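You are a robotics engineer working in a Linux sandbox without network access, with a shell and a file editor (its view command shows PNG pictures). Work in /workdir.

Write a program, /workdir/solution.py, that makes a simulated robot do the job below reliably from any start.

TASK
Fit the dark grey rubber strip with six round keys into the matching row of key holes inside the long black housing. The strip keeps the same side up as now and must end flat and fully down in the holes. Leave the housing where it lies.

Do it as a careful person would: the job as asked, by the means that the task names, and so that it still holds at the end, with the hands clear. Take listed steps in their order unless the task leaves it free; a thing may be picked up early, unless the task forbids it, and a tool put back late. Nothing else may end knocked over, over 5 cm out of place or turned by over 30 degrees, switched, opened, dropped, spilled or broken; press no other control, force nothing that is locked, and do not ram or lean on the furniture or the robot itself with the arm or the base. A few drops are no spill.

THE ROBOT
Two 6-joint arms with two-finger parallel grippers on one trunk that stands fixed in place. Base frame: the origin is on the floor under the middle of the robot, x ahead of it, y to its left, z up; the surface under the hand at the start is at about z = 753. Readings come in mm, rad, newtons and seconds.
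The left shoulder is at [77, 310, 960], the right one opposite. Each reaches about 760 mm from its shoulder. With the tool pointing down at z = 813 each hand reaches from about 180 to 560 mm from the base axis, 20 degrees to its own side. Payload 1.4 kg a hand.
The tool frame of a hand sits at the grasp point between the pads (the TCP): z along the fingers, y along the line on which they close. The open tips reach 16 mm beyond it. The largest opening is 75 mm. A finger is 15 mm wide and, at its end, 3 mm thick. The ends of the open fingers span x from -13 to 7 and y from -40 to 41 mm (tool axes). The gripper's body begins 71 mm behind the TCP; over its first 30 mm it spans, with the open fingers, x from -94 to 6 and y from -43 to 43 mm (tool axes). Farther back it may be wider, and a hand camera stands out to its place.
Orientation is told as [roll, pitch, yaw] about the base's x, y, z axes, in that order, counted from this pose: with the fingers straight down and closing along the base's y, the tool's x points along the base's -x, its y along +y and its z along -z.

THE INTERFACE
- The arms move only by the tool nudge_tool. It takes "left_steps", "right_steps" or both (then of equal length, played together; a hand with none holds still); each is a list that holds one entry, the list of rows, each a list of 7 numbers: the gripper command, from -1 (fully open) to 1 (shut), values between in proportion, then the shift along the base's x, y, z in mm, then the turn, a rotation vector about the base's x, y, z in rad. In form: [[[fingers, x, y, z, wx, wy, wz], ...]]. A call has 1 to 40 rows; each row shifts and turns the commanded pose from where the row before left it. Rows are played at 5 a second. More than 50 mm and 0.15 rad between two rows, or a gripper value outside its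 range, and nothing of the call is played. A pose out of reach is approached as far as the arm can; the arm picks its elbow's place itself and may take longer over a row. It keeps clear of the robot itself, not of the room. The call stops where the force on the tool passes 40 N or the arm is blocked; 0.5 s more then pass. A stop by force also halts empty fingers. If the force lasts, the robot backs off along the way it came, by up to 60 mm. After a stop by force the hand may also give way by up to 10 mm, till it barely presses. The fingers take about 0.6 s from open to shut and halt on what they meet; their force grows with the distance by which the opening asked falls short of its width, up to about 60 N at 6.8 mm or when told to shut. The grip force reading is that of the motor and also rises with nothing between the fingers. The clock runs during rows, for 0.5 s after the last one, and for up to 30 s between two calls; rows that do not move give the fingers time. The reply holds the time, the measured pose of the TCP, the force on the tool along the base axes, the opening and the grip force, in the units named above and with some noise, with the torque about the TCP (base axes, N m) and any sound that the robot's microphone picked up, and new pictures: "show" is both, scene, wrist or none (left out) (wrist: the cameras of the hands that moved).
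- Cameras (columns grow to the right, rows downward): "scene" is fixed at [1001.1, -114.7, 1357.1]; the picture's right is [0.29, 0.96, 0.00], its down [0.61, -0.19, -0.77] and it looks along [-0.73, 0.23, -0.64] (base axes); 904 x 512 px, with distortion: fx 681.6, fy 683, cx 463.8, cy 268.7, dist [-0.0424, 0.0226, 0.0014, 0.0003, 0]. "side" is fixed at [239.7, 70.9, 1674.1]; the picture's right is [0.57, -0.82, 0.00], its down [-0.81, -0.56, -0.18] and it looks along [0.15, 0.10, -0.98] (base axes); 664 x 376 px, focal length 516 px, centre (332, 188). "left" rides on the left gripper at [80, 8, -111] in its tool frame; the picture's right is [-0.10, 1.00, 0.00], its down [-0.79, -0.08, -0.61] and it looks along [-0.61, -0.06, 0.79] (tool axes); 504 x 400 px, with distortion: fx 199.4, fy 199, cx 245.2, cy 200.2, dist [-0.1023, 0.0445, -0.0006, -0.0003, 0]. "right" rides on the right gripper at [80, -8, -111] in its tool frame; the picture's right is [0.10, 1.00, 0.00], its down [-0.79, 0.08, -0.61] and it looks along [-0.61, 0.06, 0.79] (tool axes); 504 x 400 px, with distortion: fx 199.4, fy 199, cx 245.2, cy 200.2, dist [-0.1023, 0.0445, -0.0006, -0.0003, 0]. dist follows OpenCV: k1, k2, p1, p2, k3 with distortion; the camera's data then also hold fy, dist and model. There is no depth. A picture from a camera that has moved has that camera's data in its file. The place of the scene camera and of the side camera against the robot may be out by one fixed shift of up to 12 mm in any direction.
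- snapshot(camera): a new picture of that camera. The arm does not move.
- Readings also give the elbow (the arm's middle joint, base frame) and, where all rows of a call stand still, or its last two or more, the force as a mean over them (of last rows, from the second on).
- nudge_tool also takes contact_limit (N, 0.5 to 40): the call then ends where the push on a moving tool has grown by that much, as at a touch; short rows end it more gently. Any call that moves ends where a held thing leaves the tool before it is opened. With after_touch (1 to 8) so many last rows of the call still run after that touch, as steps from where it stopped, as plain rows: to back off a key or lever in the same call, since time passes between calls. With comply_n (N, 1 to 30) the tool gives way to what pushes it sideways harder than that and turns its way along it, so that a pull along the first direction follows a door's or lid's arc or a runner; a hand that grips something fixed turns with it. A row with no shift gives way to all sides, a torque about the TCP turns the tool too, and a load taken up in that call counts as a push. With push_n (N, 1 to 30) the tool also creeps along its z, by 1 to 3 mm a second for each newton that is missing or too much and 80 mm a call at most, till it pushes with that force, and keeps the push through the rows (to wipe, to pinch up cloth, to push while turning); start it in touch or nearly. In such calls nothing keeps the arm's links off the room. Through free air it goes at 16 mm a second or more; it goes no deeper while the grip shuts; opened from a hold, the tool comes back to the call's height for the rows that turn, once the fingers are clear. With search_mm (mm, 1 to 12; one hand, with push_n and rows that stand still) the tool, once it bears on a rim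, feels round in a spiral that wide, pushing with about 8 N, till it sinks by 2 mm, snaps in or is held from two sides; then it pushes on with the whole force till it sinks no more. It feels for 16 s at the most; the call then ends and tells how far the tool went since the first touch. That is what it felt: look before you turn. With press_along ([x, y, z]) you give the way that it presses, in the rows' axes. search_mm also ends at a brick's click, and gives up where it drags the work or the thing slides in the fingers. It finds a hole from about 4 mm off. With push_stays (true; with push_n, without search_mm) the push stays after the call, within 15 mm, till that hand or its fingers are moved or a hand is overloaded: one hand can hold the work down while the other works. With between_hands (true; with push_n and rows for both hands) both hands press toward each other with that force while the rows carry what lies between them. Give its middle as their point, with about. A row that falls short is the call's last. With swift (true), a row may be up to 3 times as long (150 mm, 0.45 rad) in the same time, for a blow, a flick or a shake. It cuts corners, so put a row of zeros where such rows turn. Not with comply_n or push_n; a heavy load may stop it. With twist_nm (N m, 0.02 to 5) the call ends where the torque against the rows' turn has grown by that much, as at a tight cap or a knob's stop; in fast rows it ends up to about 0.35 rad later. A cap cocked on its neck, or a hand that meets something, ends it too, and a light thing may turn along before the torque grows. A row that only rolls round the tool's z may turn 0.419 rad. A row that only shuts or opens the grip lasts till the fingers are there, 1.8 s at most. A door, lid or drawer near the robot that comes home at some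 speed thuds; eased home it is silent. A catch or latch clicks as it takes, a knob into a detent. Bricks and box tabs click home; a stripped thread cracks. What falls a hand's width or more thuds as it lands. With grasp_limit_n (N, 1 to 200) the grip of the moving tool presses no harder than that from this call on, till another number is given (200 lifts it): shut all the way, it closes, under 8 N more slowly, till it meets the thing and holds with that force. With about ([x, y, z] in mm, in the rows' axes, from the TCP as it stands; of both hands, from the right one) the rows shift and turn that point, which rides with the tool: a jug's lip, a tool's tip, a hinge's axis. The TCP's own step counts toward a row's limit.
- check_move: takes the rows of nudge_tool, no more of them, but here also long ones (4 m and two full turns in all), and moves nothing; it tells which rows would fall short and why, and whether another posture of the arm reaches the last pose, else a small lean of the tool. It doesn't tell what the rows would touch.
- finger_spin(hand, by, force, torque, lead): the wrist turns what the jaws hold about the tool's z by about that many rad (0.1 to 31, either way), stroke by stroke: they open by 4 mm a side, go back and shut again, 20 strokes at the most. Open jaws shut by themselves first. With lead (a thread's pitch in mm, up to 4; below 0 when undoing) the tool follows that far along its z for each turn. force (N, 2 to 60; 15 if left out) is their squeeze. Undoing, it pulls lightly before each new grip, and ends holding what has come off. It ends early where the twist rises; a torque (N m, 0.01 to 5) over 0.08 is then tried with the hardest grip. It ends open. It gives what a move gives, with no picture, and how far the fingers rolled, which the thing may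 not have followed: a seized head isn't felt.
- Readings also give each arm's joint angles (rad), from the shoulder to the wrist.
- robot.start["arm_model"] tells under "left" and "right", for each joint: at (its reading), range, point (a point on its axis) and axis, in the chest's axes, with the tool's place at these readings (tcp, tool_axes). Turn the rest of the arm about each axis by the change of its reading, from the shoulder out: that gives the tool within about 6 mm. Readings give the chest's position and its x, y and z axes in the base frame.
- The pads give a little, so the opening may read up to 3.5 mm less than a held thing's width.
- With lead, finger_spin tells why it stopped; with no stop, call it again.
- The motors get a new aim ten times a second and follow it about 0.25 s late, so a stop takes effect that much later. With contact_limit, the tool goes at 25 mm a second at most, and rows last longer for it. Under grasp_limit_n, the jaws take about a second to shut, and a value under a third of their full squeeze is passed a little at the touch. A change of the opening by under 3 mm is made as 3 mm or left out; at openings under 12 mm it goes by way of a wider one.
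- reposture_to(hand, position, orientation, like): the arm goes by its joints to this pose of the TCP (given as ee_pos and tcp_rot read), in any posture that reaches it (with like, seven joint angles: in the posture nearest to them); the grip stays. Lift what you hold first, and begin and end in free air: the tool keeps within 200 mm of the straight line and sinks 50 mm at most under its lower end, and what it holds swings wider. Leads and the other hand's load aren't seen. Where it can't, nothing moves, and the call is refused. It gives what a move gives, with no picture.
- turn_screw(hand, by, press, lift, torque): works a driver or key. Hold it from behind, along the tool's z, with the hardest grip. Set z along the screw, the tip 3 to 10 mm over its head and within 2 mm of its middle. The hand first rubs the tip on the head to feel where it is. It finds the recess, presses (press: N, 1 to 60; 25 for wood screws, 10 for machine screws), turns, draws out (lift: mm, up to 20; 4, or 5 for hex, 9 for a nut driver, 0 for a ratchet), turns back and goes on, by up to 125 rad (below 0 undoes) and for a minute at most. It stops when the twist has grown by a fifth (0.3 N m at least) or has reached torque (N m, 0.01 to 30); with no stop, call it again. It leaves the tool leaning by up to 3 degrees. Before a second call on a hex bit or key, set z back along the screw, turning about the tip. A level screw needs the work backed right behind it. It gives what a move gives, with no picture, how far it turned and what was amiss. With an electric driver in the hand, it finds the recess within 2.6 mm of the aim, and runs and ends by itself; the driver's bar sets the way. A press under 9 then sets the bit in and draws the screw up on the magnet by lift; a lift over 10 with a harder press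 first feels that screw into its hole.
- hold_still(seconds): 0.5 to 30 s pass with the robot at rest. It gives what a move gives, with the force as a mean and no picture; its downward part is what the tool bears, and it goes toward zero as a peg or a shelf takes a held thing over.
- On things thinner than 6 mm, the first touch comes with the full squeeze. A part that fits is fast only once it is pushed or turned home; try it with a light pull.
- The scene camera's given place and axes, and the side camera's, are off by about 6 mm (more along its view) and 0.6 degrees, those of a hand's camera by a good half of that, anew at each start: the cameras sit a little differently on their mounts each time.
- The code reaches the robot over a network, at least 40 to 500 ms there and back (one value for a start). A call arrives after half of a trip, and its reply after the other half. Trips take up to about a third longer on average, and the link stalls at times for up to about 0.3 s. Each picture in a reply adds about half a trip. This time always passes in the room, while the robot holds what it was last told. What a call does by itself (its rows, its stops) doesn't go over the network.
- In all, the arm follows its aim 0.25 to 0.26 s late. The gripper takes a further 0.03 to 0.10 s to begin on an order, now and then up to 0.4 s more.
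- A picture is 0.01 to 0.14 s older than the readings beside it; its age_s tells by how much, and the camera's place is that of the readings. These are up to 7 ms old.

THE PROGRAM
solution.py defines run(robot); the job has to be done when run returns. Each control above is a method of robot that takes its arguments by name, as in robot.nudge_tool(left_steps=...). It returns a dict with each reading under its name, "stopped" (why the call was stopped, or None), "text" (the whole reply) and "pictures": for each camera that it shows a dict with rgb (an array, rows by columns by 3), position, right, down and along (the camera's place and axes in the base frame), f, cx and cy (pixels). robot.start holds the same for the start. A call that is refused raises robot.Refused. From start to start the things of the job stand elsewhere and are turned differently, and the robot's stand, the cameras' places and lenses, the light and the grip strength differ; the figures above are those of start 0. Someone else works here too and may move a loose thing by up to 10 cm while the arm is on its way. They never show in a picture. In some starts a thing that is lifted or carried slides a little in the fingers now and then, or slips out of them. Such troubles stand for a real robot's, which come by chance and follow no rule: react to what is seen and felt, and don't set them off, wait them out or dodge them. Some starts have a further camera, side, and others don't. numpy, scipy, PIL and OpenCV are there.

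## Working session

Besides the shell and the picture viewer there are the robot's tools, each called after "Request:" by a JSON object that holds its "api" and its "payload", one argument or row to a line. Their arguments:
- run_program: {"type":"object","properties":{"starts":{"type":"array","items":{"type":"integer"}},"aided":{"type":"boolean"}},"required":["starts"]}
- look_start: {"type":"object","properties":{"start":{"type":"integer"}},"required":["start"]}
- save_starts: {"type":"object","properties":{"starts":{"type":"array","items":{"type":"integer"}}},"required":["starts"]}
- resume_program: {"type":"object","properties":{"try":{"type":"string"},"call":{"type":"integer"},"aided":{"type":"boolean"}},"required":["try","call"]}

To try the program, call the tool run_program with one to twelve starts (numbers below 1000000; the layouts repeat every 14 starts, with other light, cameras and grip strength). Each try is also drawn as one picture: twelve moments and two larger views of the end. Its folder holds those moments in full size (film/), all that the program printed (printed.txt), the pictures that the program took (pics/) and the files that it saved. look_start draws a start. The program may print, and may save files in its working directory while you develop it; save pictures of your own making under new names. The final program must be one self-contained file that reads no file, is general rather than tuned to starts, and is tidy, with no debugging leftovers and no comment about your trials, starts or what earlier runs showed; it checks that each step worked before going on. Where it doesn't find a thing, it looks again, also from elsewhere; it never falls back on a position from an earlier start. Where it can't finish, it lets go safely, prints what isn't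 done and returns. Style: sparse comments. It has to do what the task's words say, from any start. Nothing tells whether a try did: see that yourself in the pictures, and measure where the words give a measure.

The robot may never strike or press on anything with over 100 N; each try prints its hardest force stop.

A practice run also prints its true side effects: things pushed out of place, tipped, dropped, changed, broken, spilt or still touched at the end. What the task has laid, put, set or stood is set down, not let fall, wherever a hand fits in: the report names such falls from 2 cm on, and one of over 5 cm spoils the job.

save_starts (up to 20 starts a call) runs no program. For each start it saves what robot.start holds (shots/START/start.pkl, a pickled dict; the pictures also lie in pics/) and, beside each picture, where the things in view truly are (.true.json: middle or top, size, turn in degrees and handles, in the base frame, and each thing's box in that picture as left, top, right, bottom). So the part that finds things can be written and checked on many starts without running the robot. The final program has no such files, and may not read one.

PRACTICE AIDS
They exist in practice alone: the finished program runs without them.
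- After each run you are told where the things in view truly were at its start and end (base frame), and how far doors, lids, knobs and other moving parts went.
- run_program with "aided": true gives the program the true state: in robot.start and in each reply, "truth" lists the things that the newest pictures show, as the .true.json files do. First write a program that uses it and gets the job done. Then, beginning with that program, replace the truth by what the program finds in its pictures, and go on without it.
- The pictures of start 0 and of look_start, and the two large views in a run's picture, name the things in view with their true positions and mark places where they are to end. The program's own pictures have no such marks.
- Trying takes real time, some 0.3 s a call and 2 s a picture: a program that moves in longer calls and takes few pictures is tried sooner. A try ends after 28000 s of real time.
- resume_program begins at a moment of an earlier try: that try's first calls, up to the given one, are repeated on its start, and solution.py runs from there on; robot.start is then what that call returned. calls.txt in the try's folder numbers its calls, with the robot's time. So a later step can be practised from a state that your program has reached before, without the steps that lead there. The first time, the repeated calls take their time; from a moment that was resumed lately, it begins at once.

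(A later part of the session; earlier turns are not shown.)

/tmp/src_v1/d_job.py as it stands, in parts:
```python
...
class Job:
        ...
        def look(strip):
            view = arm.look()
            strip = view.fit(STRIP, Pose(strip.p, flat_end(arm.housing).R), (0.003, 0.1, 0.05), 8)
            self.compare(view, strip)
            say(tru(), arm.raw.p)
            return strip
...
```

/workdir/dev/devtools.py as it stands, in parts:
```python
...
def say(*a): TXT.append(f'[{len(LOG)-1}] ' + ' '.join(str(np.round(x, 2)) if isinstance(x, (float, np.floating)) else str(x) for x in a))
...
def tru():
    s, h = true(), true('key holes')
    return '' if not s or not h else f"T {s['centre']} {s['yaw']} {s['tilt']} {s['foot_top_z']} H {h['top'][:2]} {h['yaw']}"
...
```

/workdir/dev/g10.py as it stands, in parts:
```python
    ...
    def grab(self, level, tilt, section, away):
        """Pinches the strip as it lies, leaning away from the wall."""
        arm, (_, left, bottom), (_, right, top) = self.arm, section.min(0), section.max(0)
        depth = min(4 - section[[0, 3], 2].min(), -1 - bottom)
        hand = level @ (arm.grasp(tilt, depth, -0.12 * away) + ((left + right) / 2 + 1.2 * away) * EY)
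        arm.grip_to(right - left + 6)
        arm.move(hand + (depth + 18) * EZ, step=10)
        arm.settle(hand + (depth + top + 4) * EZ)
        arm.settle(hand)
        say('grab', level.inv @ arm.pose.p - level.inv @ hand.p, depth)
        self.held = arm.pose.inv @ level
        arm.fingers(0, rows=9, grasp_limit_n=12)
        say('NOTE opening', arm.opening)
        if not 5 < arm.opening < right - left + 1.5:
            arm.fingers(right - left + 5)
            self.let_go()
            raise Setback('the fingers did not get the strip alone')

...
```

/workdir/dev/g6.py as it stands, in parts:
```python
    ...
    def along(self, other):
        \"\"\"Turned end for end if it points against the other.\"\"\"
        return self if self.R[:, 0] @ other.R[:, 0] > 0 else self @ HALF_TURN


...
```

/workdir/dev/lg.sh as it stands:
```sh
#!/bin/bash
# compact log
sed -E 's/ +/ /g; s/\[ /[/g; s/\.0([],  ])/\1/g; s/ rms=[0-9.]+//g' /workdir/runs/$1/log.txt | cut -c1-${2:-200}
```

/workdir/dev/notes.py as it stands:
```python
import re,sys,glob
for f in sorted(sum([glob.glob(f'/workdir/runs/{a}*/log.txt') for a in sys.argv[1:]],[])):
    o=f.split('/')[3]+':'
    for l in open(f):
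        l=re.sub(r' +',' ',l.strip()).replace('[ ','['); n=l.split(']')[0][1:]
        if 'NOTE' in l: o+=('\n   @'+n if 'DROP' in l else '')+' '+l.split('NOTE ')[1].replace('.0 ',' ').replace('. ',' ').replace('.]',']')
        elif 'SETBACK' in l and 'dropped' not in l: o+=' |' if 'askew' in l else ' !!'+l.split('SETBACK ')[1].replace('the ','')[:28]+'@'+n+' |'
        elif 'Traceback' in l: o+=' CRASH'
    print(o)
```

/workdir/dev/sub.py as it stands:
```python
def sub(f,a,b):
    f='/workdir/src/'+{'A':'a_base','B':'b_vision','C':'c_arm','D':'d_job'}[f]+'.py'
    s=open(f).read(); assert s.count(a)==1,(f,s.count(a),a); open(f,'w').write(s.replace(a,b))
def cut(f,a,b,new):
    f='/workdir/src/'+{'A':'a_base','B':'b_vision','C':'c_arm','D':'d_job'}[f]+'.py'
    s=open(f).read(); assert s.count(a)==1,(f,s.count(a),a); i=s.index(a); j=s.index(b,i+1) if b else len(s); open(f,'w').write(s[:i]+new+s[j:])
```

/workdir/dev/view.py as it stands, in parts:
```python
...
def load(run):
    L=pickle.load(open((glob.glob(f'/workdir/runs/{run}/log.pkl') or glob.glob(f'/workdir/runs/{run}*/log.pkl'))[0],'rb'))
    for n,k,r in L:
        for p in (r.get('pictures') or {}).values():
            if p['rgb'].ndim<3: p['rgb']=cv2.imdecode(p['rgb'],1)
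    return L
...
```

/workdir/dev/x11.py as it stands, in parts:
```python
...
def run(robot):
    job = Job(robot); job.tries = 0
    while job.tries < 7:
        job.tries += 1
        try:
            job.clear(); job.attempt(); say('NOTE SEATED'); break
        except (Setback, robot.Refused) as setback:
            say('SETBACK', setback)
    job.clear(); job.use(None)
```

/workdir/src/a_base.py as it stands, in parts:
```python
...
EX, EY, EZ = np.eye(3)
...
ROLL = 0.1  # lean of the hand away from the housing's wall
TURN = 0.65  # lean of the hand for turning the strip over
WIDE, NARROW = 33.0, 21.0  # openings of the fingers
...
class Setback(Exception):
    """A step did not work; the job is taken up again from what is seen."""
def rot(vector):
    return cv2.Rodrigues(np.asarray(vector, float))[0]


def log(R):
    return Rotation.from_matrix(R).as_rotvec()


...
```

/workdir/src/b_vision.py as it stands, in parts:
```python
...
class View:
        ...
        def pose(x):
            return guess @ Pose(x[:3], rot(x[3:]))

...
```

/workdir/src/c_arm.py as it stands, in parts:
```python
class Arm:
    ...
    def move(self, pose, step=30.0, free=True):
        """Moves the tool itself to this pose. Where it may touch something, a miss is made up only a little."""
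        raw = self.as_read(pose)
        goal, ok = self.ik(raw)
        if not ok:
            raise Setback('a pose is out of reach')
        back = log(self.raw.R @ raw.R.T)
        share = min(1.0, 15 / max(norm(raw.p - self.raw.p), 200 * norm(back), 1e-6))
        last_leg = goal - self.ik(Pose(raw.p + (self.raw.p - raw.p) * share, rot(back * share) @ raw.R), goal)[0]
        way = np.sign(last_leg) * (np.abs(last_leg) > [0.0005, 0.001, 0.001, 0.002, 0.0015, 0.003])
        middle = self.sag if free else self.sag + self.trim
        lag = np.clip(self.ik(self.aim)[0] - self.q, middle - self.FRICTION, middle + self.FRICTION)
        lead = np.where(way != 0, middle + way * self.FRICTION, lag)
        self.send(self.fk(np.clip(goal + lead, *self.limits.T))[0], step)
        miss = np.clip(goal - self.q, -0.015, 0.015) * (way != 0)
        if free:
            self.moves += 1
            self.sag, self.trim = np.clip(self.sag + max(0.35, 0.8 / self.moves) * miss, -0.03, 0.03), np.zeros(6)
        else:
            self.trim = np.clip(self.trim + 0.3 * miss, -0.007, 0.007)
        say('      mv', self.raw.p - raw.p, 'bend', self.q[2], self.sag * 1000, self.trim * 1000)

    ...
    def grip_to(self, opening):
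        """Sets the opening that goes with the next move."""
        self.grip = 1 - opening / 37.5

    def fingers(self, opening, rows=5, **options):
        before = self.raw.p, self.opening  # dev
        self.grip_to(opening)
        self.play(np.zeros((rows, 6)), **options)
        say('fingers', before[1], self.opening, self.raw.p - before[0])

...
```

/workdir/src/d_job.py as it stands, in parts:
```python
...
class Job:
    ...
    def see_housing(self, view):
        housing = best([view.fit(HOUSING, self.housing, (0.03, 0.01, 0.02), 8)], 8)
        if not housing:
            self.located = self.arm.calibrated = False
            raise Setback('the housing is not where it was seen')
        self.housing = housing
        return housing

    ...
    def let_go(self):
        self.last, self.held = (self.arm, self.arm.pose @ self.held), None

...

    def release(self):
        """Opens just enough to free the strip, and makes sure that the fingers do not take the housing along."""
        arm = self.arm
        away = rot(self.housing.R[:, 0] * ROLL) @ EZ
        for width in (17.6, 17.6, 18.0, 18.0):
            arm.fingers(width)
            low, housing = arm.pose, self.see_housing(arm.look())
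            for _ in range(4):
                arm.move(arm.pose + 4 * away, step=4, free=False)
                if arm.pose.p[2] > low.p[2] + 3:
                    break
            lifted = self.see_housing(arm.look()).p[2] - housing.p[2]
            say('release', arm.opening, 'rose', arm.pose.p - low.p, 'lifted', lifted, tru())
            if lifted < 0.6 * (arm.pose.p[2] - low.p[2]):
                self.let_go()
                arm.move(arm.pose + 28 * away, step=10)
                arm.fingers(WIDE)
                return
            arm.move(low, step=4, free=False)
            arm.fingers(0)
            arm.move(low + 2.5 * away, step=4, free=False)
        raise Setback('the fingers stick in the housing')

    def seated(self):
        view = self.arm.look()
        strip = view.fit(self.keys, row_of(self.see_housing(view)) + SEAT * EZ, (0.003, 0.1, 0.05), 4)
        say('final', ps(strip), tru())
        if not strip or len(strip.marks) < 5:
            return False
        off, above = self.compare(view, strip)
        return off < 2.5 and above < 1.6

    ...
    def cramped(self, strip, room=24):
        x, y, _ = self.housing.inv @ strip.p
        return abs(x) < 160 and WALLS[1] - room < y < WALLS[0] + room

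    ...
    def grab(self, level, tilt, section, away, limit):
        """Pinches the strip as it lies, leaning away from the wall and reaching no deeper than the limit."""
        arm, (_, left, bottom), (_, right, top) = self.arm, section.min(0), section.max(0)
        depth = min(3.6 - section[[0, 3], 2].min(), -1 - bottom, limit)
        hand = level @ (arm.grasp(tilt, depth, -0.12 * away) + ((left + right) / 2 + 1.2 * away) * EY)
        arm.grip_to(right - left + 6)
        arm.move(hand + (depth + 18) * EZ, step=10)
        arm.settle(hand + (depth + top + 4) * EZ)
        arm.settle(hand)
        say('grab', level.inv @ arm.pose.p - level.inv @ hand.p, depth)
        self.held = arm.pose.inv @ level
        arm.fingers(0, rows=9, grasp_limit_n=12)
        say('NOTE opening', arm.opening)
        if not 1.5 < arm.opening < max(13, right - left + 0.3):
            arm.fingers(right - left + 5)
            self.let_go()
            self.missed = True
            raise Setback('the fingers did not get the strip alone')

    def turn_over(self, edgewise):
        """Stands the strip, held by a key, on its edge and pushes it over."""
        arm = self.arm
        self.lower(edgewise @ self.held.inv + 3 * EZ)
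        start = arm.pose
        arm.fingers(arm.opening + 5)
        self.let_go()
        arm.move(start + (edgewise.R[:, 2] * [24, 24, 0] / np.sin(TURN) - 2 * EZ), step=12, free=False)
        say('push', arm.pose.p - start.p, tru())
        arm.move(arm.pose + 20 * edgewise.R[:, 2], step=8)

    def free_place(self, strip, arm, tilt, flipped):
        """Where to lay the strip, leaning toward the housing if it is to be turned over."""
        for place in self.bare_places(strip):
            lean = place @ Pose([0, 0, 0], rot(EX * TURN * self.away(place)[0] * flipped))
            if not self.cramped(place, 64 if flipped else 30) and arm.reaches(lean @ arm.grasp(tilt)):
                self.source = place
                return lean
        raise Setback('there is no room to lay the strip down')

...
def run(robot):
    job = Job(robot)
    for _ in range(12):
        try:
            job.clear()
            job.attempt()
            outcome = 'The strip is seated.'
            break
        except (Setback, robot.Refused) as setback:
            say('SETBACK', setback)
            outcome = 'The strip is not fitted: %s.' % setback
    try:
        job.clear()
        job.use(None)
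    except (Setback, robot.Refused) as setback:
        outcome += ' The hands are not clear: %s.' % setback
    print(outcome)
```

Request:
{"api": "run_program", "payload": {
  "starts": [63,64,69,60,66,61],
  "aided": true
}}

```text
start 63: the program ran to its end; ended at 733 s after 481 calls; force stops 0; side effects: none; picture: runs/037_start63/film.png
truly, at the start (base frame, mm): silicone key strip middle [477.0, -11.0, 757.0], turned -142.0 degrees; key holes top [420.0, -88.0, 755.0], turned 0.0 degrees; inspection stamp middle [350.0, 135.0, 792.0], turned 0.0 degrees; lot card middle [316.0, -300.0, 761.0], turned -90.0 degrees; ink pad middle [485.0, 142.0, 761.0], turned -90.0 degrees; key strip tray middle [440.0, -300.0, 771.0], turned -92.0 degrees; panel housing middle [420.0, -109.0, 768.0], turned 0.0 degrees; circuit board middle [364.0, -457.0, 793.0], turned -135.0 degrees; circuit board middle [411.0, -446.0, 765.0], turned -149.0 degrees; circuit board middle [379.0, -449.0, 766.0], turned -105.0 degrees; circuit board middle [423.0, -454.0, 784.0], turned -115.0 degrees; circuit board middle [366.0, -476.0, 783.0], turned -93.0 degrees; circuit board middle [446.0, -451.0, 772.0], turned 94.0 degrees; circuit board middle [393.0, -499.0, 774.0], turned -126.0 degrees; circuit board middle [499.0, -446.0, 771.0], turned -84.0 degrees; tester mains plug middle [645.0, 188.0, 819.0], turned 0.0 degrees
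truly, at the end (base frame, mm): silicone key strip middle [420.0, -89.0, 760.0], turned -180.0 degrees; key holes top [420.0, -89.0, 755.0], turned 0.0 degrees; circuit board middle [364.0, -457.0, 793.0], turned -135.0 degrees; circuit board middle [366.0, -476.0, 783.0], turned -93.0 degrees; circuit board middle [379.0, -449.0, 766.0], turned -105.0 degrees; lot card middle [316.0, -300.0, 761.0], turned -90.0 degrees; circuit board middle [423.0, -454.0, 784.0], turned -115.0 degrees; circuit board middle [411.0, -446.0, 765.0], turned -149.0 degrees; circuit board middle [393.0, -499.0, 774.0], turned -126.0 degrees; circuit board middle [402.0, -523.0, 776.0], turned -39.0 degrees; circuit board middle [446.0, -451.0, 772.0], turned 94.0 degrees; circuit board middle [428.0, -519.0, 774.0], turned -139.0 degrees; circuit board middle [451.0, -525.0, 776.0], turned -115.0 degrees; key strip tray middle [440.0, -300.0, 771.0], turned -92.0 degrees; circuit board middle [478.0, -526.0, 777.0], turned -142.0 degrees; circuit board middle [499.0, -446.0, 771.0], turned -84.0 degrees
truly, parts that move: tester lid turns from 0 (shut) to 100 (open) degrees: -0 at the start, -0 to -0 on the way, -0 at the end; spring test pins slides from 0 (shut) to 2 (open) mm: -0 at the start, -0 to -0 on the way, -0 at the end

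start 64: the program ran to its end; ended at 525 s after 326 calls; force stops 0; side effects: keys is still touched; picture: runs/037_start64/film.png
truly, at the start (base frame, mm): silicone key strip middle [471.0, 68.0, 757.0], turned 28.0 degrees; key holes top [433.0, -50.0, 755.0], turned 9.0 degrees; inspection stamp middle [400.0, 185.0, 792.0], turned 0.0 degrees; lot card middle [366.0, -250.0, 761.0], turned -90.0 degrees; panel housing middle [436.0, -71.0, 768.0], turned 9.0 degrees; key strip tray middle [490.0, -250.0, 771.0], turned -92.0 degrees; ink pad middle [535.0, 192.0, 761.0], turned -90.0 degrees; circuit board middle [414.0, -407.0, 793.0], turned -135.0 degrees; circuit board middle [461.0, -396.0, 765.0], turned -149.0 degrees; circuit board middle [429.0, -399.0, 766.0], turned -105.0 degrees; circuit board middle [473.0, -404.0, 784.0], turned -115.0 degrees; circuit board middle [416.0, -426.0, 783.0], turned -93.0 degrees; circuit board middle [496.0, -401.0, 772.0], turned 94.0 degrees; circuit board middle [443.0, -449.0, 774.0], turned -126.0 degrees; circuit board middle [549.0, -396.0, 771.0], turned -84.0 degrees; tester mains plug middle [695.0, 238.0, 819.0], turned 0.0 degrees
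truly, at the end (base frame, mm): silicone key strip middle [276.0, -410.0, 963.0], turned 0.0 degrees; key holes top [433.0, -50.0, 755.0], turned 9.0 degrees; circuit board middle [414.0, -407.0, 793.0], turned -135.0 degrees; circuit board middle [416.0, -426.0, 783.0], turned -93.0 degrees; circuit board middle [429.0, -399.0, 766.0], turned -105.0 degrees; circuit board middle [443.0, -449.0, 774.0], turned -126.0 degrees; circuit board middle [461.0, -396.0, 765.0], turned -149.0 degrees; circuit board middle [473.0, -404.0, 784.0], turned -115.0 degrees; lot card middle [366.0, -250.0, 761.0], turned -90.0 degrees; circuit board middle [478.0, -469.0, 774.0], turned -139.0 degrees; circuit board middle [496.0, -401.0, 772.0], turned 94.0 degrees; inspection stamp middle [400.0, 185.0, 792.0], turned 0.0 degrees; circuit board middle [501.0, -475.0, 776.0], turned -115.0 degrees; circuit board middle [528.0, -476.0, 777.0], turned -142.0 degrees; key strip tray middle [490.0, -250.0, 771.0], turned -92.0 degrees; circuit board middle [549.0, -396.0, 771.0], turned -84.0 degrees

start 69: the program ran to its end; ended at 415 s after 210 calls; force stops 0; side effects: none; picture: runs/037_start69/film.png
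truly, at the start (base frame, mm): silicone key strip middle [329.0, 129.0, 757.0], turned 134.0 degrees; key holes top [405.0, -16.0, 755.0], turned -177.0 degrees; inspection stamp middle [350.0, 235.0, 792.0], turned 0.0 degrees; panel housing middle [404.0, 5.0, 768.0], turned -177.0 degrees; lot card middle [316.0, -200.0, 761.0], turned -90.0 degrees; ink pad middle [485.0, 242.0, 761.0], turned -90.0 degrees; key strip tray middle [440.0, -200.0, 771.0], turned -92.0 degrees; circuit board middle [364.0, -357.0, 793.0], turned -135.0 degrees; tester mains plug middle [645.0, 288.0, 819.0], turned 0.0 degrees; circuit board middle [380.0, -349.0, 766.0], turned -105.0 degrees; circuit board middle [411.0, -346.0, 765.0], turned -149.0 degrees; circuit board middle [366.0, -376.0, 783.0], turned -93.0 degrees; circuit board middle [423.0, -354.0, 784.0], turned -115.0 degrees; circuit board middle [446.0, -351.0, 772.0], turned 94.0 degrees; circuit board middle [393.0, -399.0, 774.0], turned -126.0 degrees; green tested bin middle [650.0, 70.0, 783.0], turned -91.0 degrees
truly, at the end (base frame, mm): silicone key strip middle [414.0, 73.0, 772.0], turned -178.0 degrees; key holes top [423.0, 26.0, 755.0], turned -176.0 degrees; circuit board middle [364.0, -357.0, 793.0], turned -135.0 degrees; circuit board middle [366.0, -376.0, 783.0], turned -93.0 degrees; circuit board middle [393.0, -399.0, 774.0], turned -126.0 degrees; circuit board middle [380.0, -349.0, 766.0], turned -105.0 degrees; circuit board middle [402.0, -423.0, 776.0], turned -39.0 degrees; circuit board middle [423.0, -354.0, 784.0], turned -115.0 degrees; circuit board middle [428.0, -419.0, 774.0], turned -139.0 degrees; circuit board middle [411.0, -346.0, 765.0], turned -149.0 degrees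; inspection stamp middle [350.0, 235.0, 792.0], turned 0.0 degrees; circuit board middle [451.0, -425.0, 776.0], turned -115.0 degrees; circuit board middle [446.0, -351.0, 772.0], turned 94.0 degrees; circuit board middle [478.0, -426.0, 777.0], turned -142.0 degrees; lot card middle [316.0, -200.0, 761.0], turned -90.0 degrees; circuit board middle [499.0, -346.0, 771.0], turned -84.0 degrees
truly, parts that move: tester lid turns from 0 (shut) to 100 (open) degrees: -0 at the start, -0 to -0 on the way, -0 at the end

start 60: the program ran to its end; ended at 846 s after 475 calls; force stops 0; side effects: none; picture: runs/037_start60/film.png
truly, at the start (base frame, mm): silicone key strip middle [462.0, 70.0, 757.0], turned 150.0 degrees; key holes top [414.0, -43.0, 755.0], turned -14.0 degrees; inspection stamp middle [350.0, 185.0, 792.0], turned 0.0 degrees; ink pad middle [485.0, 192.0, 761.0], turned -90.0 degrees; panel housing middle [409.0, -63.0, 768.0], turned -14.0 degrees; lot card middle [316.0, -250.0, 761.0], turned -90.0 degrees; key strip tray middle [440.0, -250.0, 771.0], turned -92.0 degrees; tester mains plug middle [645.0, 238.0, 819.0], turned 0.0 degrees; circuit board middle [364.0, -407.0, 793.0], turned -135.0 degrees; green tested bin middle [650.0, 20.0, 783.0], turned -91.0 degrees; circuit board middle [411.0, -396.0, 765.0], turned -149.0 degrees; circuit board middle [379.0, -399.0, 766.0], turned -105.0 degrees; circuit board middle [423.0, -404.0, 784.0], turned -115.0 degrees; circuit board middle [366.0, -426.0, 783.0], turned -93.0 degrees; circuit board middle [446.0, -401.0, 772.0], turned 94.0 degrees; circuit board middle [651.0, 20.0, 762.0], turned -3.0 degrees
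truly, at the end (base frame, mm): silicone key strip middle [416.0, -41.0, 760.0], turned 165.0 degrees; key holes top [416.0, -40.0, 755.0], turned -15.0 degrees; circuit board middle [364.0, -407.0, 793.0], turned -135.0 degrees; circuit board middle [366.0, -426.0, 783.0], turned -93.0 degrees; circuit board middle [379.0, -399.0, 766.0], turned -105.0 degrees; circuit board middle [393.0, -449.0, 774.0], turned -126.0 degrees; circuit board middle [423.0, -404.0, 784.0], turned -115.0 degrees; circuit board middle [411.0, -396.0, 765.0], turned -149.0 degrees; circuit board middle [402.0, -473.0, 776.0], turned -39.0 degrees; circuit board middle [428.0, -469.0, 774.0], turned -139.0 degrees; lot card middle [316.0, -250.0, 761.0], turned -90.0 degrees; circuit board middle [446.0, -401.0, 772.0], turned 94.0 degrees; circuit board middle [451.0, -475.0, 776.0], turned -115.0 degrees; inspection stamp middle [350.0, 185.0, 792.0], turned 0.0 degrees; circuit board middle [478.0, -476.0, 777.0], turned -142.0 degrees; key strip tray middle [440.0, -250.0, 771.0], turned -92.0 degrees

start 66: the program ran to its end; ended at 800 s after 440 calls; force stops 0; side effects: none; picture: runs/037_start66/film.png
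truly, at the start (base frame, mm): silicone key strip middle [473.0, 105.0, 757.0], turned -121.0 degrees; key holes top [487.0, 2.0, 755.0], turned 6.0 degrees; inspection stamp middle [450.0, 235.0, 792.0], turned 0.0 degrees; ink pad middle [585.0, 242.0, 761.0], turned -90.0 degrees; panel housing middle [489.0, -19.0, 768.0], turned 6.0 degrees; lot card middle [416.0, -200.0, 761.0], turned -90.0 degrees; key strip tray middle [540.0, -200.0, 771.0], turned -92.0 degrees; circuit board middle [464.0, -357.0, 793.0], turned -135.0 degrees; circuit board middle [466.0, -376.0, 783.0], turned -93.0 degrees; tester mains plug middle [745.0, 288.0, 819.0], turned 0.0 degrees; circuit board middle [479.0, -349.0, 766.0], turned -105.0 degrees; circuit board middle [511.0, -346.0, 765.0], turned -149.0 degrees; circuit board middle [523.0, -354.0, 784.0], turned -115.0 degrees; green tested bin middle [750.0, 70.0, 783.0], turned -91.0 degrees
truly, at the end (base frame, mm): silicone key strip middle [463.0, 34.0, 757.0], turned -173.0 degrees; key holes top [486.0, 0.0, 755.0], turned 7.0 degrees; circuit board middle [464.0, -357.0, 793.0], turned -135.0 degrees; circuit board middle [466.0, -376.0, 783.0], turned -93.0 degrees; circuit board middle [493.0, -399.0, 774.0], turned -126.0 degrees; circuit board middle [479.0, -349.0, 766.0], turned -105.0 degrees; circuit board middle [502.0, -423.0, 776.0], turned -39.0 degrees; inspection stamp middle [450.0, 235.0, 792.0], turned 0.0 degrees; circuit board middle [511.0, -346.0, 765.0], turned -149.0 degrees; circuit board middle [523.0, -354.0, 784.0], turned -115.0 degrees; circuit board middle [528.0, -419.0, 774.0], turned -139.0 degrees; lot card middle [416.0, -200.0, 761.0], turned -90.0 degrees; circuit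 board middle [551.0, -425.0, 776.0], turned -115.0 degrees; circuit board middle [546.0, -351.0, 772.0], turned 94.0 degrees; circuit board middle [578.0, -426.0, 777.0], turned -142.0 degrees; circuit board middle [599.0, -346.0, 771.0], turned -84.0 degrees

start 61: the program ran to its end; ended at 939 s after 568 calls; force stops 0; side effects: none; picture: runs/037_start61/film.png
truly, at the start (base frame, mm): silicone key strip middle [428.0, 99.0, 757.0], turned 132.0 degrees; key holes top [499.0, -22.0, 755.0], turned 2.0 degrees; lot card middle [416.0, -250.0, 761.0], turned -90.0 degrees; inspection stamp middle [450.0, 185.0, 792.0], turned 0.0 degrees; panel housing middle [500.0, -43.0, 768.0], turned 2.0 degrees; key strip tray middle [540.0, -250.0, 771.0], turned -92.0 degrees; ink pad middle [585.0, 192.0, 761.0], turned -90.0 degrees; circuit board middle [464.0, -407.0, 793.0], turned -135.0 degrees; circuit board middle [479.0, -399.0, 766.0], turned -105.0 degrees; circuit board middle [511.0, -396.0, 765.0], turned -149.0 degrees; circuit board middle [466.0, -426.0, 783.0], turned -93.0 degrees; circuit board middle [523.0, -404.0, 784.0], turned -115.0 degrees; circuit board middle [546.0, -401.0, 772.0], turned 94.0 degrees; circuit board middle [599.0, -396.0, 771.0], turned -84.0 degrees
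truly, at the end (base frame, mm): silicone key strip middle [438.0, 36.0, 757.0], turned -177.0 degrees; key holes top [499.0, -19.0, 755.0], turned 2.0 degrees; circuit board middle [464.0, -407.0, 793.0], turned -135.0 degrees; circuit board middle [466.0, -426.0, 783.0], turned -93.0 degrees; circuit board middle [479.0, -399.0, 766.0], turned -105.0 degrees; lot card middle [416.0, -250.0, 761.0], turned -90.0 degrees; circuit board middle [493.0, -449.0, 774.0], turned -126.0 degrees; circuit board middle [511.0, -396.0, 765.0], turned -149.0 degrees; circuit board middle [523.0, -404.0, 784.0], turned -115.0 degrees; circuit board middle [528.0, -469.0, 774.0], turned -139.0 degrees; inspection stamp middle [450.0, 185.0, 792.0], turned 0.0 degrees; circuit board middle [546.0, -401.0, 772.0], turned 94.0 degrees; circuit board middle [551.0, -475.0, 776.0], turned -115.0 degrees; circuit board middle [578.0, -476.0, 777.0], turned -142.0 degrees; key strip tray middle [540.0, -250.0, 771.0], turned -92.0 degrees; circuit board middle [599.0, -396.0, 771.0], turned -84.0 degrees
truly, parts that move: tester lid turns from 0 (shut) to 100 (open) degrees: -0 at the start, -0 to -0 on the way, -0 at the end
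```

```bash
cd /workdir; python dev/notes.py 037 | fold -w 220
```

```text
037_start60: !!left arm was stopped@55 |
   @102 DROP 23 [8 91 2] t180 y-7 h0 !!strip is not where it was se@118 | rescue 180 [9 93 -9] opening 7.6 -> [-17 57 2] t180 y-4 h0 !!left arm was stopped@140 | rescue 180 [-18 55 -9] opening 7.6 -> [7 75 4] t58 y0 h0 |
 rescue -57 [7 81 0] -> [8 69 2] t0 y0 h0 |
   @252 DROP 24 [17 41 2] t180 y-2 h0 rescue -180 [18 42 -12] opening 7.9 -> [3 70 4] t58 y0 h0 | rescue -57 [3 73 -1] -> [4 64 2] t0 y0 h0 |
   @354 DROP -53 [-25 -43 14] t4 y3 h0 rescue -0 [-26 -45 12] opening 15.1 -> [13 52 2] t0 y1 h2 | SEATED
037_start61:
   @111 DROP -69 [11 -74 2] t0 y1 h0
   @161 DROP -3 [-9 -7 16] t0 y-1 h2 rescue -0 [-9 -7 13] opening 15.2 -> [-11 53 2] t0 y0 h2 |
   @284 DROP 24 [-6 36 2] t180 y1 h2 rescue 180 [-7 34 -11] opening 8.1 -> [22 -128 2] t180 y0 h3 | rescue -180 [22 -134 -10] opening 7.9 -> [18 78 4] t58 y0 h3 | rescue -57 [20 79 -3] -> [18 72 2] t0 y0 h3 | !!right arm
 does not rise@537 | !!right arm does not rise@554 | !!right arm does not rise@559 | !!right arm does not rise@564 |
037_start63: !!right arm was stopped@51 | rescue -180 [16 42 -12] opening 7.8 -> [8 87 2] t180 y2 h0 | rescue 180 [10 87 -10] opening 7.8 -> [10 73 4] t58 y1 h0 | rescue -57 [12 76 0] -> [10 67 2] t0 y1 h0 |
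   @191 DROP -51 [14 -34 16] t179 y-1 h0 rescue -180 [-9 -33 4] opening 7.4 -> [35 93 2] t180 y5 h0 | rescue -180 [37 92 -10] opening 11.8 -> [34 91 2] t180 y7 h0 !!right arm was stopped@253 | rescue -180 [36 92 -11] ope
ning 12.2 -> [12 73 4] t58 y1 h0 | rescue -57 [14 76 0] -> [12 67 2] t0 y1 h0 |
   @360 DROP -6 [-10 -7 16] t0 y-1 h0 rescue 0 [-8 -9 13] opening 2.3 -> [13 47 2] t0 y1 h2 | SEATED
037_start64: !!right arm was stopped@115 | rescue 180 [2 -76 -12] opening 8.2 -> [12 91 2] t180 y-2 h0 | rescue -180 [12 93 -9] opening 7.6 -> [13 90 2] t180 y0 h0 | rescue 180 [13 92 -10] opening 7.8 -> [14 91 2] t180 y
0 h0 | rescue -180 [14 93 -9] opening 12.2 -> [12 91 2] t180 y1 h0 | rescue 180 [13 91 -10] opening 11.8 -> [15 93 2] t180 y0 h0 | rescue -180 [14 94 -10] opening 15.1 -> [15 93 3] t175 y0 h0 !!fingers did not get strip 
al@324 |
037_start66: !!strip is not where it was se@31 |
   @118 DROP -2 [-2 -5 11] t0 y6 h0 rescue -0 [-2 -4 9] opening 15.1 -> [-9 52 2] t0 y-1 h1 |
   @252 DROP -44 [7 -43 14] t5 y3 h1 rescue -0 [7 -44 12] opening 0.0 -> [7 -47 13] t6 y0 h3 !!fingers did not get strip al@279 | rescue -0 [8 -48 11] tip -0.56 -> [8 -45 16] t48 y1 h3 | rescue -57 [7 -42 12] opening 2.2
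 -> [-23 33 4] t58 y-1 h2 | rescue -57 [-24 39 1] -> [-24 27 2] t0 y-1 h2 | rescue -0 [-25 30 0] tip 6.91 -> [-23 31 4] t58 y-1 h2 | rescue -57 [-25 38 1] opening 13.3 -> [-18 43 4] t58 y0 h2 | rescue -57 [-19 42 1] -> [
-19 37 2] t0 y0 h2 |
037_start69: !!strip is not where it was se@15 |
   @64 DROP -54 [7 -47 16] t68 y-2 h0 rescue 57 [5 -46 12] opening 12.1 -> [6 -48 17] t90 y-2 h45 | !!housing is not where it was @100 | -> [6 -48 17] t90 y-2 h45 !!strip is not where it was se@121 | -> [6 -48 17] t90 y-
2 h45 !!strip is not where it was se@138 | -> [6 -48 17] t90 y-2 h45 !!strip is not where it was se@153 | !!strip was not found@183 | !!strip was not found@209 |
```

```bash
cd /workdir; cat > dev/pushes.py <<'E'
import sys,re,glob,pickle,numpy as np
for f in sorted(glob.glob(f'/workdir/runs/{sys.argv[1]}*/log.txt')):
    L=pickle.load(open(f.replace('txt','pkl'),'rb'))
    def st(i):
        n,k,r=L[i]; s='left' if 'left_steps' in k else 'right'
        t=[t for t in (r.get('truth') or []) if 'silicone' in t['name']]
        return np.array(r[s+'_ee_pos']),r[s+'_opening'],t[0] if t else None,np.degrees(r[s+'_tcp_rot'][0])
    for l in open(f):
        if ' push ' in l:
            i=int(l.split(']')[0][1:]); o=f.split('/')[3][4:]+f' {i}'
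            p0=st(i-2)[0]
            for j in range(i-2,i+2):
                p,op,t,r=st(j); o+=f" | y{(p-p0)[1]:.0f} z{(p-p0)[2]:.1f} o{op:.0f} "+(f"Y{t['centre'][1]-st(i-2)[2]['centre'][1]:.0f} t{t['tilt']} f{t['foot_top_z'][0]:.0f}" if t else '')
            print(o,'roll',round(r))
E
python dev/pushes.py 037; dev/lg.sh 037_start61 150 | grep -B7 -m1 "does not rise"
```

```text
start60 181 | y0 z0.0 o8 Y0 t143 f753 | y1 z-2.2 o13 Y2 t160 f753 | y-21 z-1.6 o13 Y-12 t58 f750 | y-32 z13.8 o13 Y-12 t58 f750 roll 29
start60 289 | y0 z0.0 o8 Y0 t146 f753 | y0 z-1.1 o13 Y2 t161 f753 | y-22 z-0.2 o13 Y-12 t58 f750 | y-34 z15.2 o13 Y-12 t58 f750 roll 30
start61 316 | y0 z0.0 o8 Y0 t141 f753 | y-1 z0.8 o13 Y-4 t180 f753 | y21 z-0.5 o13 Y-4 t180 f753 | y33 z15.1 o13 Y-4 t180 f753 roll -49
start61 355 | y0 z0.0 o8 Y0 t140 f753 | y0 z-1.3 o13 Y1 t149 f753 | y-21 z-0.5 o13 Y-11 t69 f751 | y-32 z13.5 o13 Y-12 t58 f750 roll 50
start63 90 | y0 z0.0 o8 Y0 t150 f753 | y2 z0.4 o13 Y3 t180 f753 | y-21 z0.8 o13 Y3 t180 f753 | y-31 z18.4 o13 Y3 t180 f753 roll 31
start63 127 | y0 z0.0 o8 Y0 t149 f753 | y2 z0.2 o12 Y4 t180 f753 | y-22 z0.7 o13 Y-11 t66 f751 | y-33 z19.0 o13 Y-12 t58 f750 roll 31
start63 228 | y0 z0.0 o8 Y0 t150 f753 | y1 z-2.4 o13 Y4 t180 f753 | y-22 z-0.4 o13 Y4 t180 f753 | y-33 z16.7 o13 Y4 t180 f753 roll 31
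start63 296 | y0 z0.0 o8 Y0 t149 f753 | y3 z0.4 o12 Y4 t180 f753 | y-21 z0.5 o12 Y-11 t73 f751 | y-33 z16.3 o12 Y-12 t58 f750 roll 32
start64 153 | y0 z0.0 o8 Y0 t140 f753 | y-0 z0.7 o13 Y4 t180 f753 | y-23 z-1.1 o13 Y4 t180 f753 | y-34 z15.7 o13 Y4 t180 f753 roll 45
start64 190 | y0 z0.0 o8 Y0 t150 f753 | y-0 z0.7 o13 Y3 t180 f753 | y-21 z0.0 o13 Y3 t180 f753 | y-33 z15.0 o13 Y3 t180 f753 roll 32
start64 227 | y0 z0.0 o8 Y0 t151 f753 | y0 z0.9 o13 Y3 t180 f753 | y-21 z-0.7 o13 Y3 t180 f753 | y-32 z14.3 o13 Y3 t180 f753 roll 31
start64 264 | y0 z0.0 o8 Y0 t151 f753 | y0 z1.1 o13 Y4 t180 f753 | y-22 z-0.4 o13 Y4 t180 f753 | y-33 z15.8 o13 Y4 t180 f753 roll 32
start64 300 | y0 z0.0 o8 Y0 t145 f753 | y0 z0.8 o13 Y4 t180 f753 | y-23 z-1.2 o13 Y4 t180 f753 | y-32 z16.4 o13 Y4 t180 f753 roll 32
[532] held [2.78 1.79 15.5 ] [179.96 -10.99 -179.8 ] 15.2 6 T [445, 29, 757] -178 1 [753, 762] H [499, -19] 2.0
[532] bite 3.2 [7.45 1.79 17.86]
[533] mv [-5. -3.3 -7.13] bend 0.93 [6.46 22.17 -30. 30. 1.07 8.64] [0. 0. 0. 0. 0. 0.]
[534] mv [-3.2 -1.3 -6.13] bend 0.93 [6.46 20.66 -30. 30. 1.07 8.64] [0. 0. 0. 0. 0. 0.]
[535] mv [-4.5 -3.4 -5.53] bend 0.94 [6.46 20.68 -30. 30. 1.07 8.64] [0. 0. 0. 0. 0. 0.]
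[536] mv [-2.2 -1.7 -4.93] bend 0.94 [6.46 19.86 -30. 30. 1.07 8.64] [0. 0. 0. 0. 0. 0.]
[537] mv [-3.2 -3.2 -4.23] bend 0.95 [6.46 20.79 -30. 30. 1.07 8.64] [0. 0. 0. 0. 0. 0.]
[537] SETBACK the right arm does not rise
```

```bash
cd /workdir; dev/lg.sh 037_start61 110 | grep -E "mv|PLAN|SETBACK" | awk -F'[][]' '$2>=440 && $2<=545' | cut -c1-90 | awk 'NR%2==0 || /PLAN|SETB/' | head -40; cat > dev/sags.py <<'E'
import re,glob,numpy as np
for f in sorted(glob.glob('/workdir/runs/03[1-7]*/log.txt')+glob.glob('/workdir/runs/02[5-8]*/log.txt')):
    S=[[float(x) for x in re.findall(r'bend [\d.]+ \[([^\]]*)\]',l)[0].split()] for l in open(f) if ' mv ' in l]
    if S and np.abs(S).max()>27: print(f.split('/')[3],np.abs(S).max(0), (np.abs(S).max(1)>29.9).sum(), len(S))
E
python dev/sags.py
```

```text
[457] mv [-3.38 -2.58 -4.2 ] bend 0.93 [6.46 21.74 -30. 30. 1.07 8.64] [-0.16 0.16 -4.5 1.
[461] mv [-4.08 -1.98 -4.64] bend 0.94 [6.46 21.74 -30. 30. 1.07 8.64] [-1.16 -0.1 -7. 2.5
[465] mv [-2.76 -0.39 -1.25] bend 0.92 [6.46 21.74 -30. 30. 1.07 8.64] [-2.37 0.73 -7. 1.9
[469] mv [-3.22 -1.28 -3.99] bend 0.93 [6.46 21.74 -30. 30. 1.07 8.64] [-3.64 0.73 -7. 3.2
[473] mv [-3.86 -1.9 -3.8 ] bend 0.93 [6.46 21.74 -30. 30. 1.07 8.64] [-4.89 0.73 -7. 4.6 
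[477] mv [-2.42 -2.36 -4.59] bend 0.94 [6.46 21.74 -30. 30. 1.07 8.64] [-4.96 -0.56 -7. 4.
[481] mv [-3.06 -2.21 -4. ] bend 0.94 [6.46 21.74 -30. 30. 1.07 8.64] [-4.91 -3.47 -7. 1.5
[485] mv [-1.59 -1.18 -1.7 ] bend 0.94 [6.46 21.74 -30. 30. 1.07 8.64] [-4.91 -3.65 -7. 2.
[489] mv [-3.5 -1.54 -4.11] bend 0.96 [6.46 21.74 -30. 30. 1.07 8.64] [-4.91 -3.79 -7. 5.5
[493] mv [-4.32 -2.27 -3.76] bend 0.96 [6.46 21.74 -30. 30. 1.07 8.64] [-5.38 -3.77 -7. 6.
[497] mv [-3.47 -2.82 -2.96] bend 0.96 [6.46 21.74 -30. 30. 1.07 8.64] [-5.58 -2.99 -7. 5.
[501] mv [-2.59 -2.55 -2.33] bend 0.97 [6.46 21.74 -30. 30. 1.07 8.64] [-5.72 -3.58 -7. 2.
[505] mv [-3.04 -1.79 -2.98] bend 0.97 [6.46 21.74 -30. 30. 1.07 8.64] [-5.94 -2.48 -7. 5.
[509] mv [-2.42 -1.81 -3.48] bend 0.98 [6.46 21.74 -30. 30. 1.07 8.64] [-5.68 -2.57 -7. 5.
[513] mv [-2.37 -2.18 -3.13] bend 0.98 [6.46 21.74 -30. 30. 1.07 8.64] [-5.68 -3.27 -7. 5.
[517] mv [-1.71 -1.5 -1.58] bend 0.98 [6.46 21.74 -30. 30. 1.07 8.64] [-5.68 -3.49 -7. 6.3
[521] mv [-0.46 -0.73 -1.1 ] bend 0.98 [6.46 21.74 -30. 30. 1.07 8.64] [-5.12 -4.41 -7. 3.
[525] mv [-1.93 -2.2 -3.01] bend 0.98 [6.46 21.74 -30. 30. 1.07 8.64] [-6.03 -4.79 -7. 3.5
[529] mv [-0.12 -2.32 -0.19] bend 0.98 [6.46 21.74 -30. 30. 1.07 8.64] [-5.18 -4.88 -7. 1.
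[534] mv [-3.2 -1.3 -6.13] bend 0.93 [6.46 20.66 -30. 30. 1.07 8.64] [0. 0. 0. 0. 0. 0.]
[536] mv [-2.2 -1.7 -4.93] bend 0.94 [6.46 19.86 -30. 30. 1.07 8.64] [0. 0. 0. 0. 0. 0.]
[537] SETBACK the right arm does not rise
[540] mv [-2. -1.7 -4.93] bend 0.96 [6.46 19.21 -30. 30. 1.07 8.64] [0. 0. 0. 0. 0. 0.]
[542] mv [-2.5 -2.2 -3.73] bend 0.96 [6.46 17.82 -30. 30. 1.07 8.64] [0. 0. 0. 0. 0. 0.]
[544] mv [-6.46 -4.17 -6.83] bend 0.91 [4.26 23.19 -30. 30. 1.07 8.64] [0. 0. 0. 0. 0. 0.]
025_start24 [ 5.39 19.47 30.   28.88  3.65 10.37] 1 46
026_start34 [ 7.72 30.   30.   30.   11.66 12.1 ] 40 218
027_start40 [ 5.93 15.32 30.   15.24  3.97  4.51] 2 44
032_start65 [ 6.57 27.07 30.   20.71  4.58  6.66] 2 248
032_start69 [ 8.61 17.28 30.   19.08 15.78 17.64] 2 125
033_start64 [ 8.57 19.87 27.71 16.59  4.28  8.04] 0 227
034_start60 [ 3.31 12.23 28.79 20.54  4.87  6.4 ] 0 108
034_start63 [14.35 21.91 30.   22.85  5.5  11.55] 13 165
034_start64 [ 3.68 20.2  30.   24.22  6.83  7.26] 1 169
034_start69 [ 6.69 24.32 30.   19.58  9.39 10.65] 3 197
036_start63 [ 6.48 20.6  30.   22.55 18.48 11.41] 2 175
036_start71 [ 6.97 20.22 30.   23.34  5.96  7.76] 30 304
037_start61 [ 9.56 27.97 30.   30.    4.84 12.34] 102 234
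```

```bash
cd /workdir/dev; python - <<'E'
from sub import *
sub('C',"* miss, -0.03, 0.03)","* miss, -0.05, 0.05)")
cut('D',"    def release(self)","    def seated(",'''    def lifts_housing(self, way):
        """Rises a little, and goes back down if the housing comes along."""
        arm = self.arm
        low, under = arm.pose, self.see_housing(arm.look()).inv @ arm.pose @ arm.tip
        start = self.housing @ under
        for _ in range(4):
            arm.move(arm.pose + 4 * way, step=4, free=False)
            if arm.pose.p[2] > low.p[2] + 3:
                break
        lifted = (self.see_housing(arm.look()) @ under - start)[2] > 0.6 * (arm.pose.p - low.p)[2]
        say('release', arm.opening, 'rose', arm.pose.p - low.p, 'lifted', (self.housing @ under - start)[2], tru())
        if lifted:
            say('NOTE LIFTED')
            arm.move(low, step=4, free=False)
        return lifted

    def release(self):
        """Opens just enough to free the strip, and makes sure that the fingers do not take the housing along."""
        arm = self.arm
        away = rot(self.housing.R[:, 0] * ROLL) @ EZ
        for width in (17.6, 17.6, 18.0, 18.0):
            arm.fingers(width)
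            low = arm.pose
            if not self.lifts_housing(away):
                self.let_go()
                arm.move(arm.pose + 28 * away, step=10)
                arm.fingers(WIDE)
                return
            arm.fingers(0)
            arm.move(low + 2.5 * away, step=4, free=False)
        raise Setback('the fingers stick in the housing')

''')
sub('D',"""        if not 1.5 < arm.opening < max(13, right - left + 0.3):
            arm.fingers(right - left + 5)
""","""        if not 1.5 < arm.opening < 16.5 or self.cramped(level) and self.lifts_housing(EZ):
            arm.fingers(max(arm.opening, right - left) + 5)
""")
sub('D',"""        start = arm.pose
        arm.fingers(arm.opening + 5)
        self.let_go()
        arm.move(start + (edgewise.R[:, 2] * [24, 24, 0] / np.sin(TURN) - 2 * EZ), step=12, free=False)
""","""        start = arm.pose  # dev
        arm.grip_to(arm.opening + 5)
        self.let_go()
        arm.move(arm.pose + (edgewise.R[:, 2] * [26, 26, 0] / np.sin(TURN) - 2 * EZ), step=9, free=False)
""")
sub('D',"64 if flipped else 30)","64 if flipped else 44)")
sub('D',"for _ in range(12):\n        try:","for _ in range(20):\n        try:")
sub('D',"depth = min(3.6 - section","depth = min(4 - section")
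E
sed -i 's/    y = random.choice.*/    y = random.choice([random.uniform(19, 26), random.uniform(19, 26), random.uniform(8, 20), random.uniform(-70, -50)])/; s/job.tries < 7/job.tries < 9/' x11.py; sed -i 's/for j in range(i-2,i+2)/for j in range(i-1,i+2)/; s/i-2/i-1/g' pushes.py; cd ..; dev/mk.sh src/d_job.py dev/x11.py
```

```text
(no output)
```

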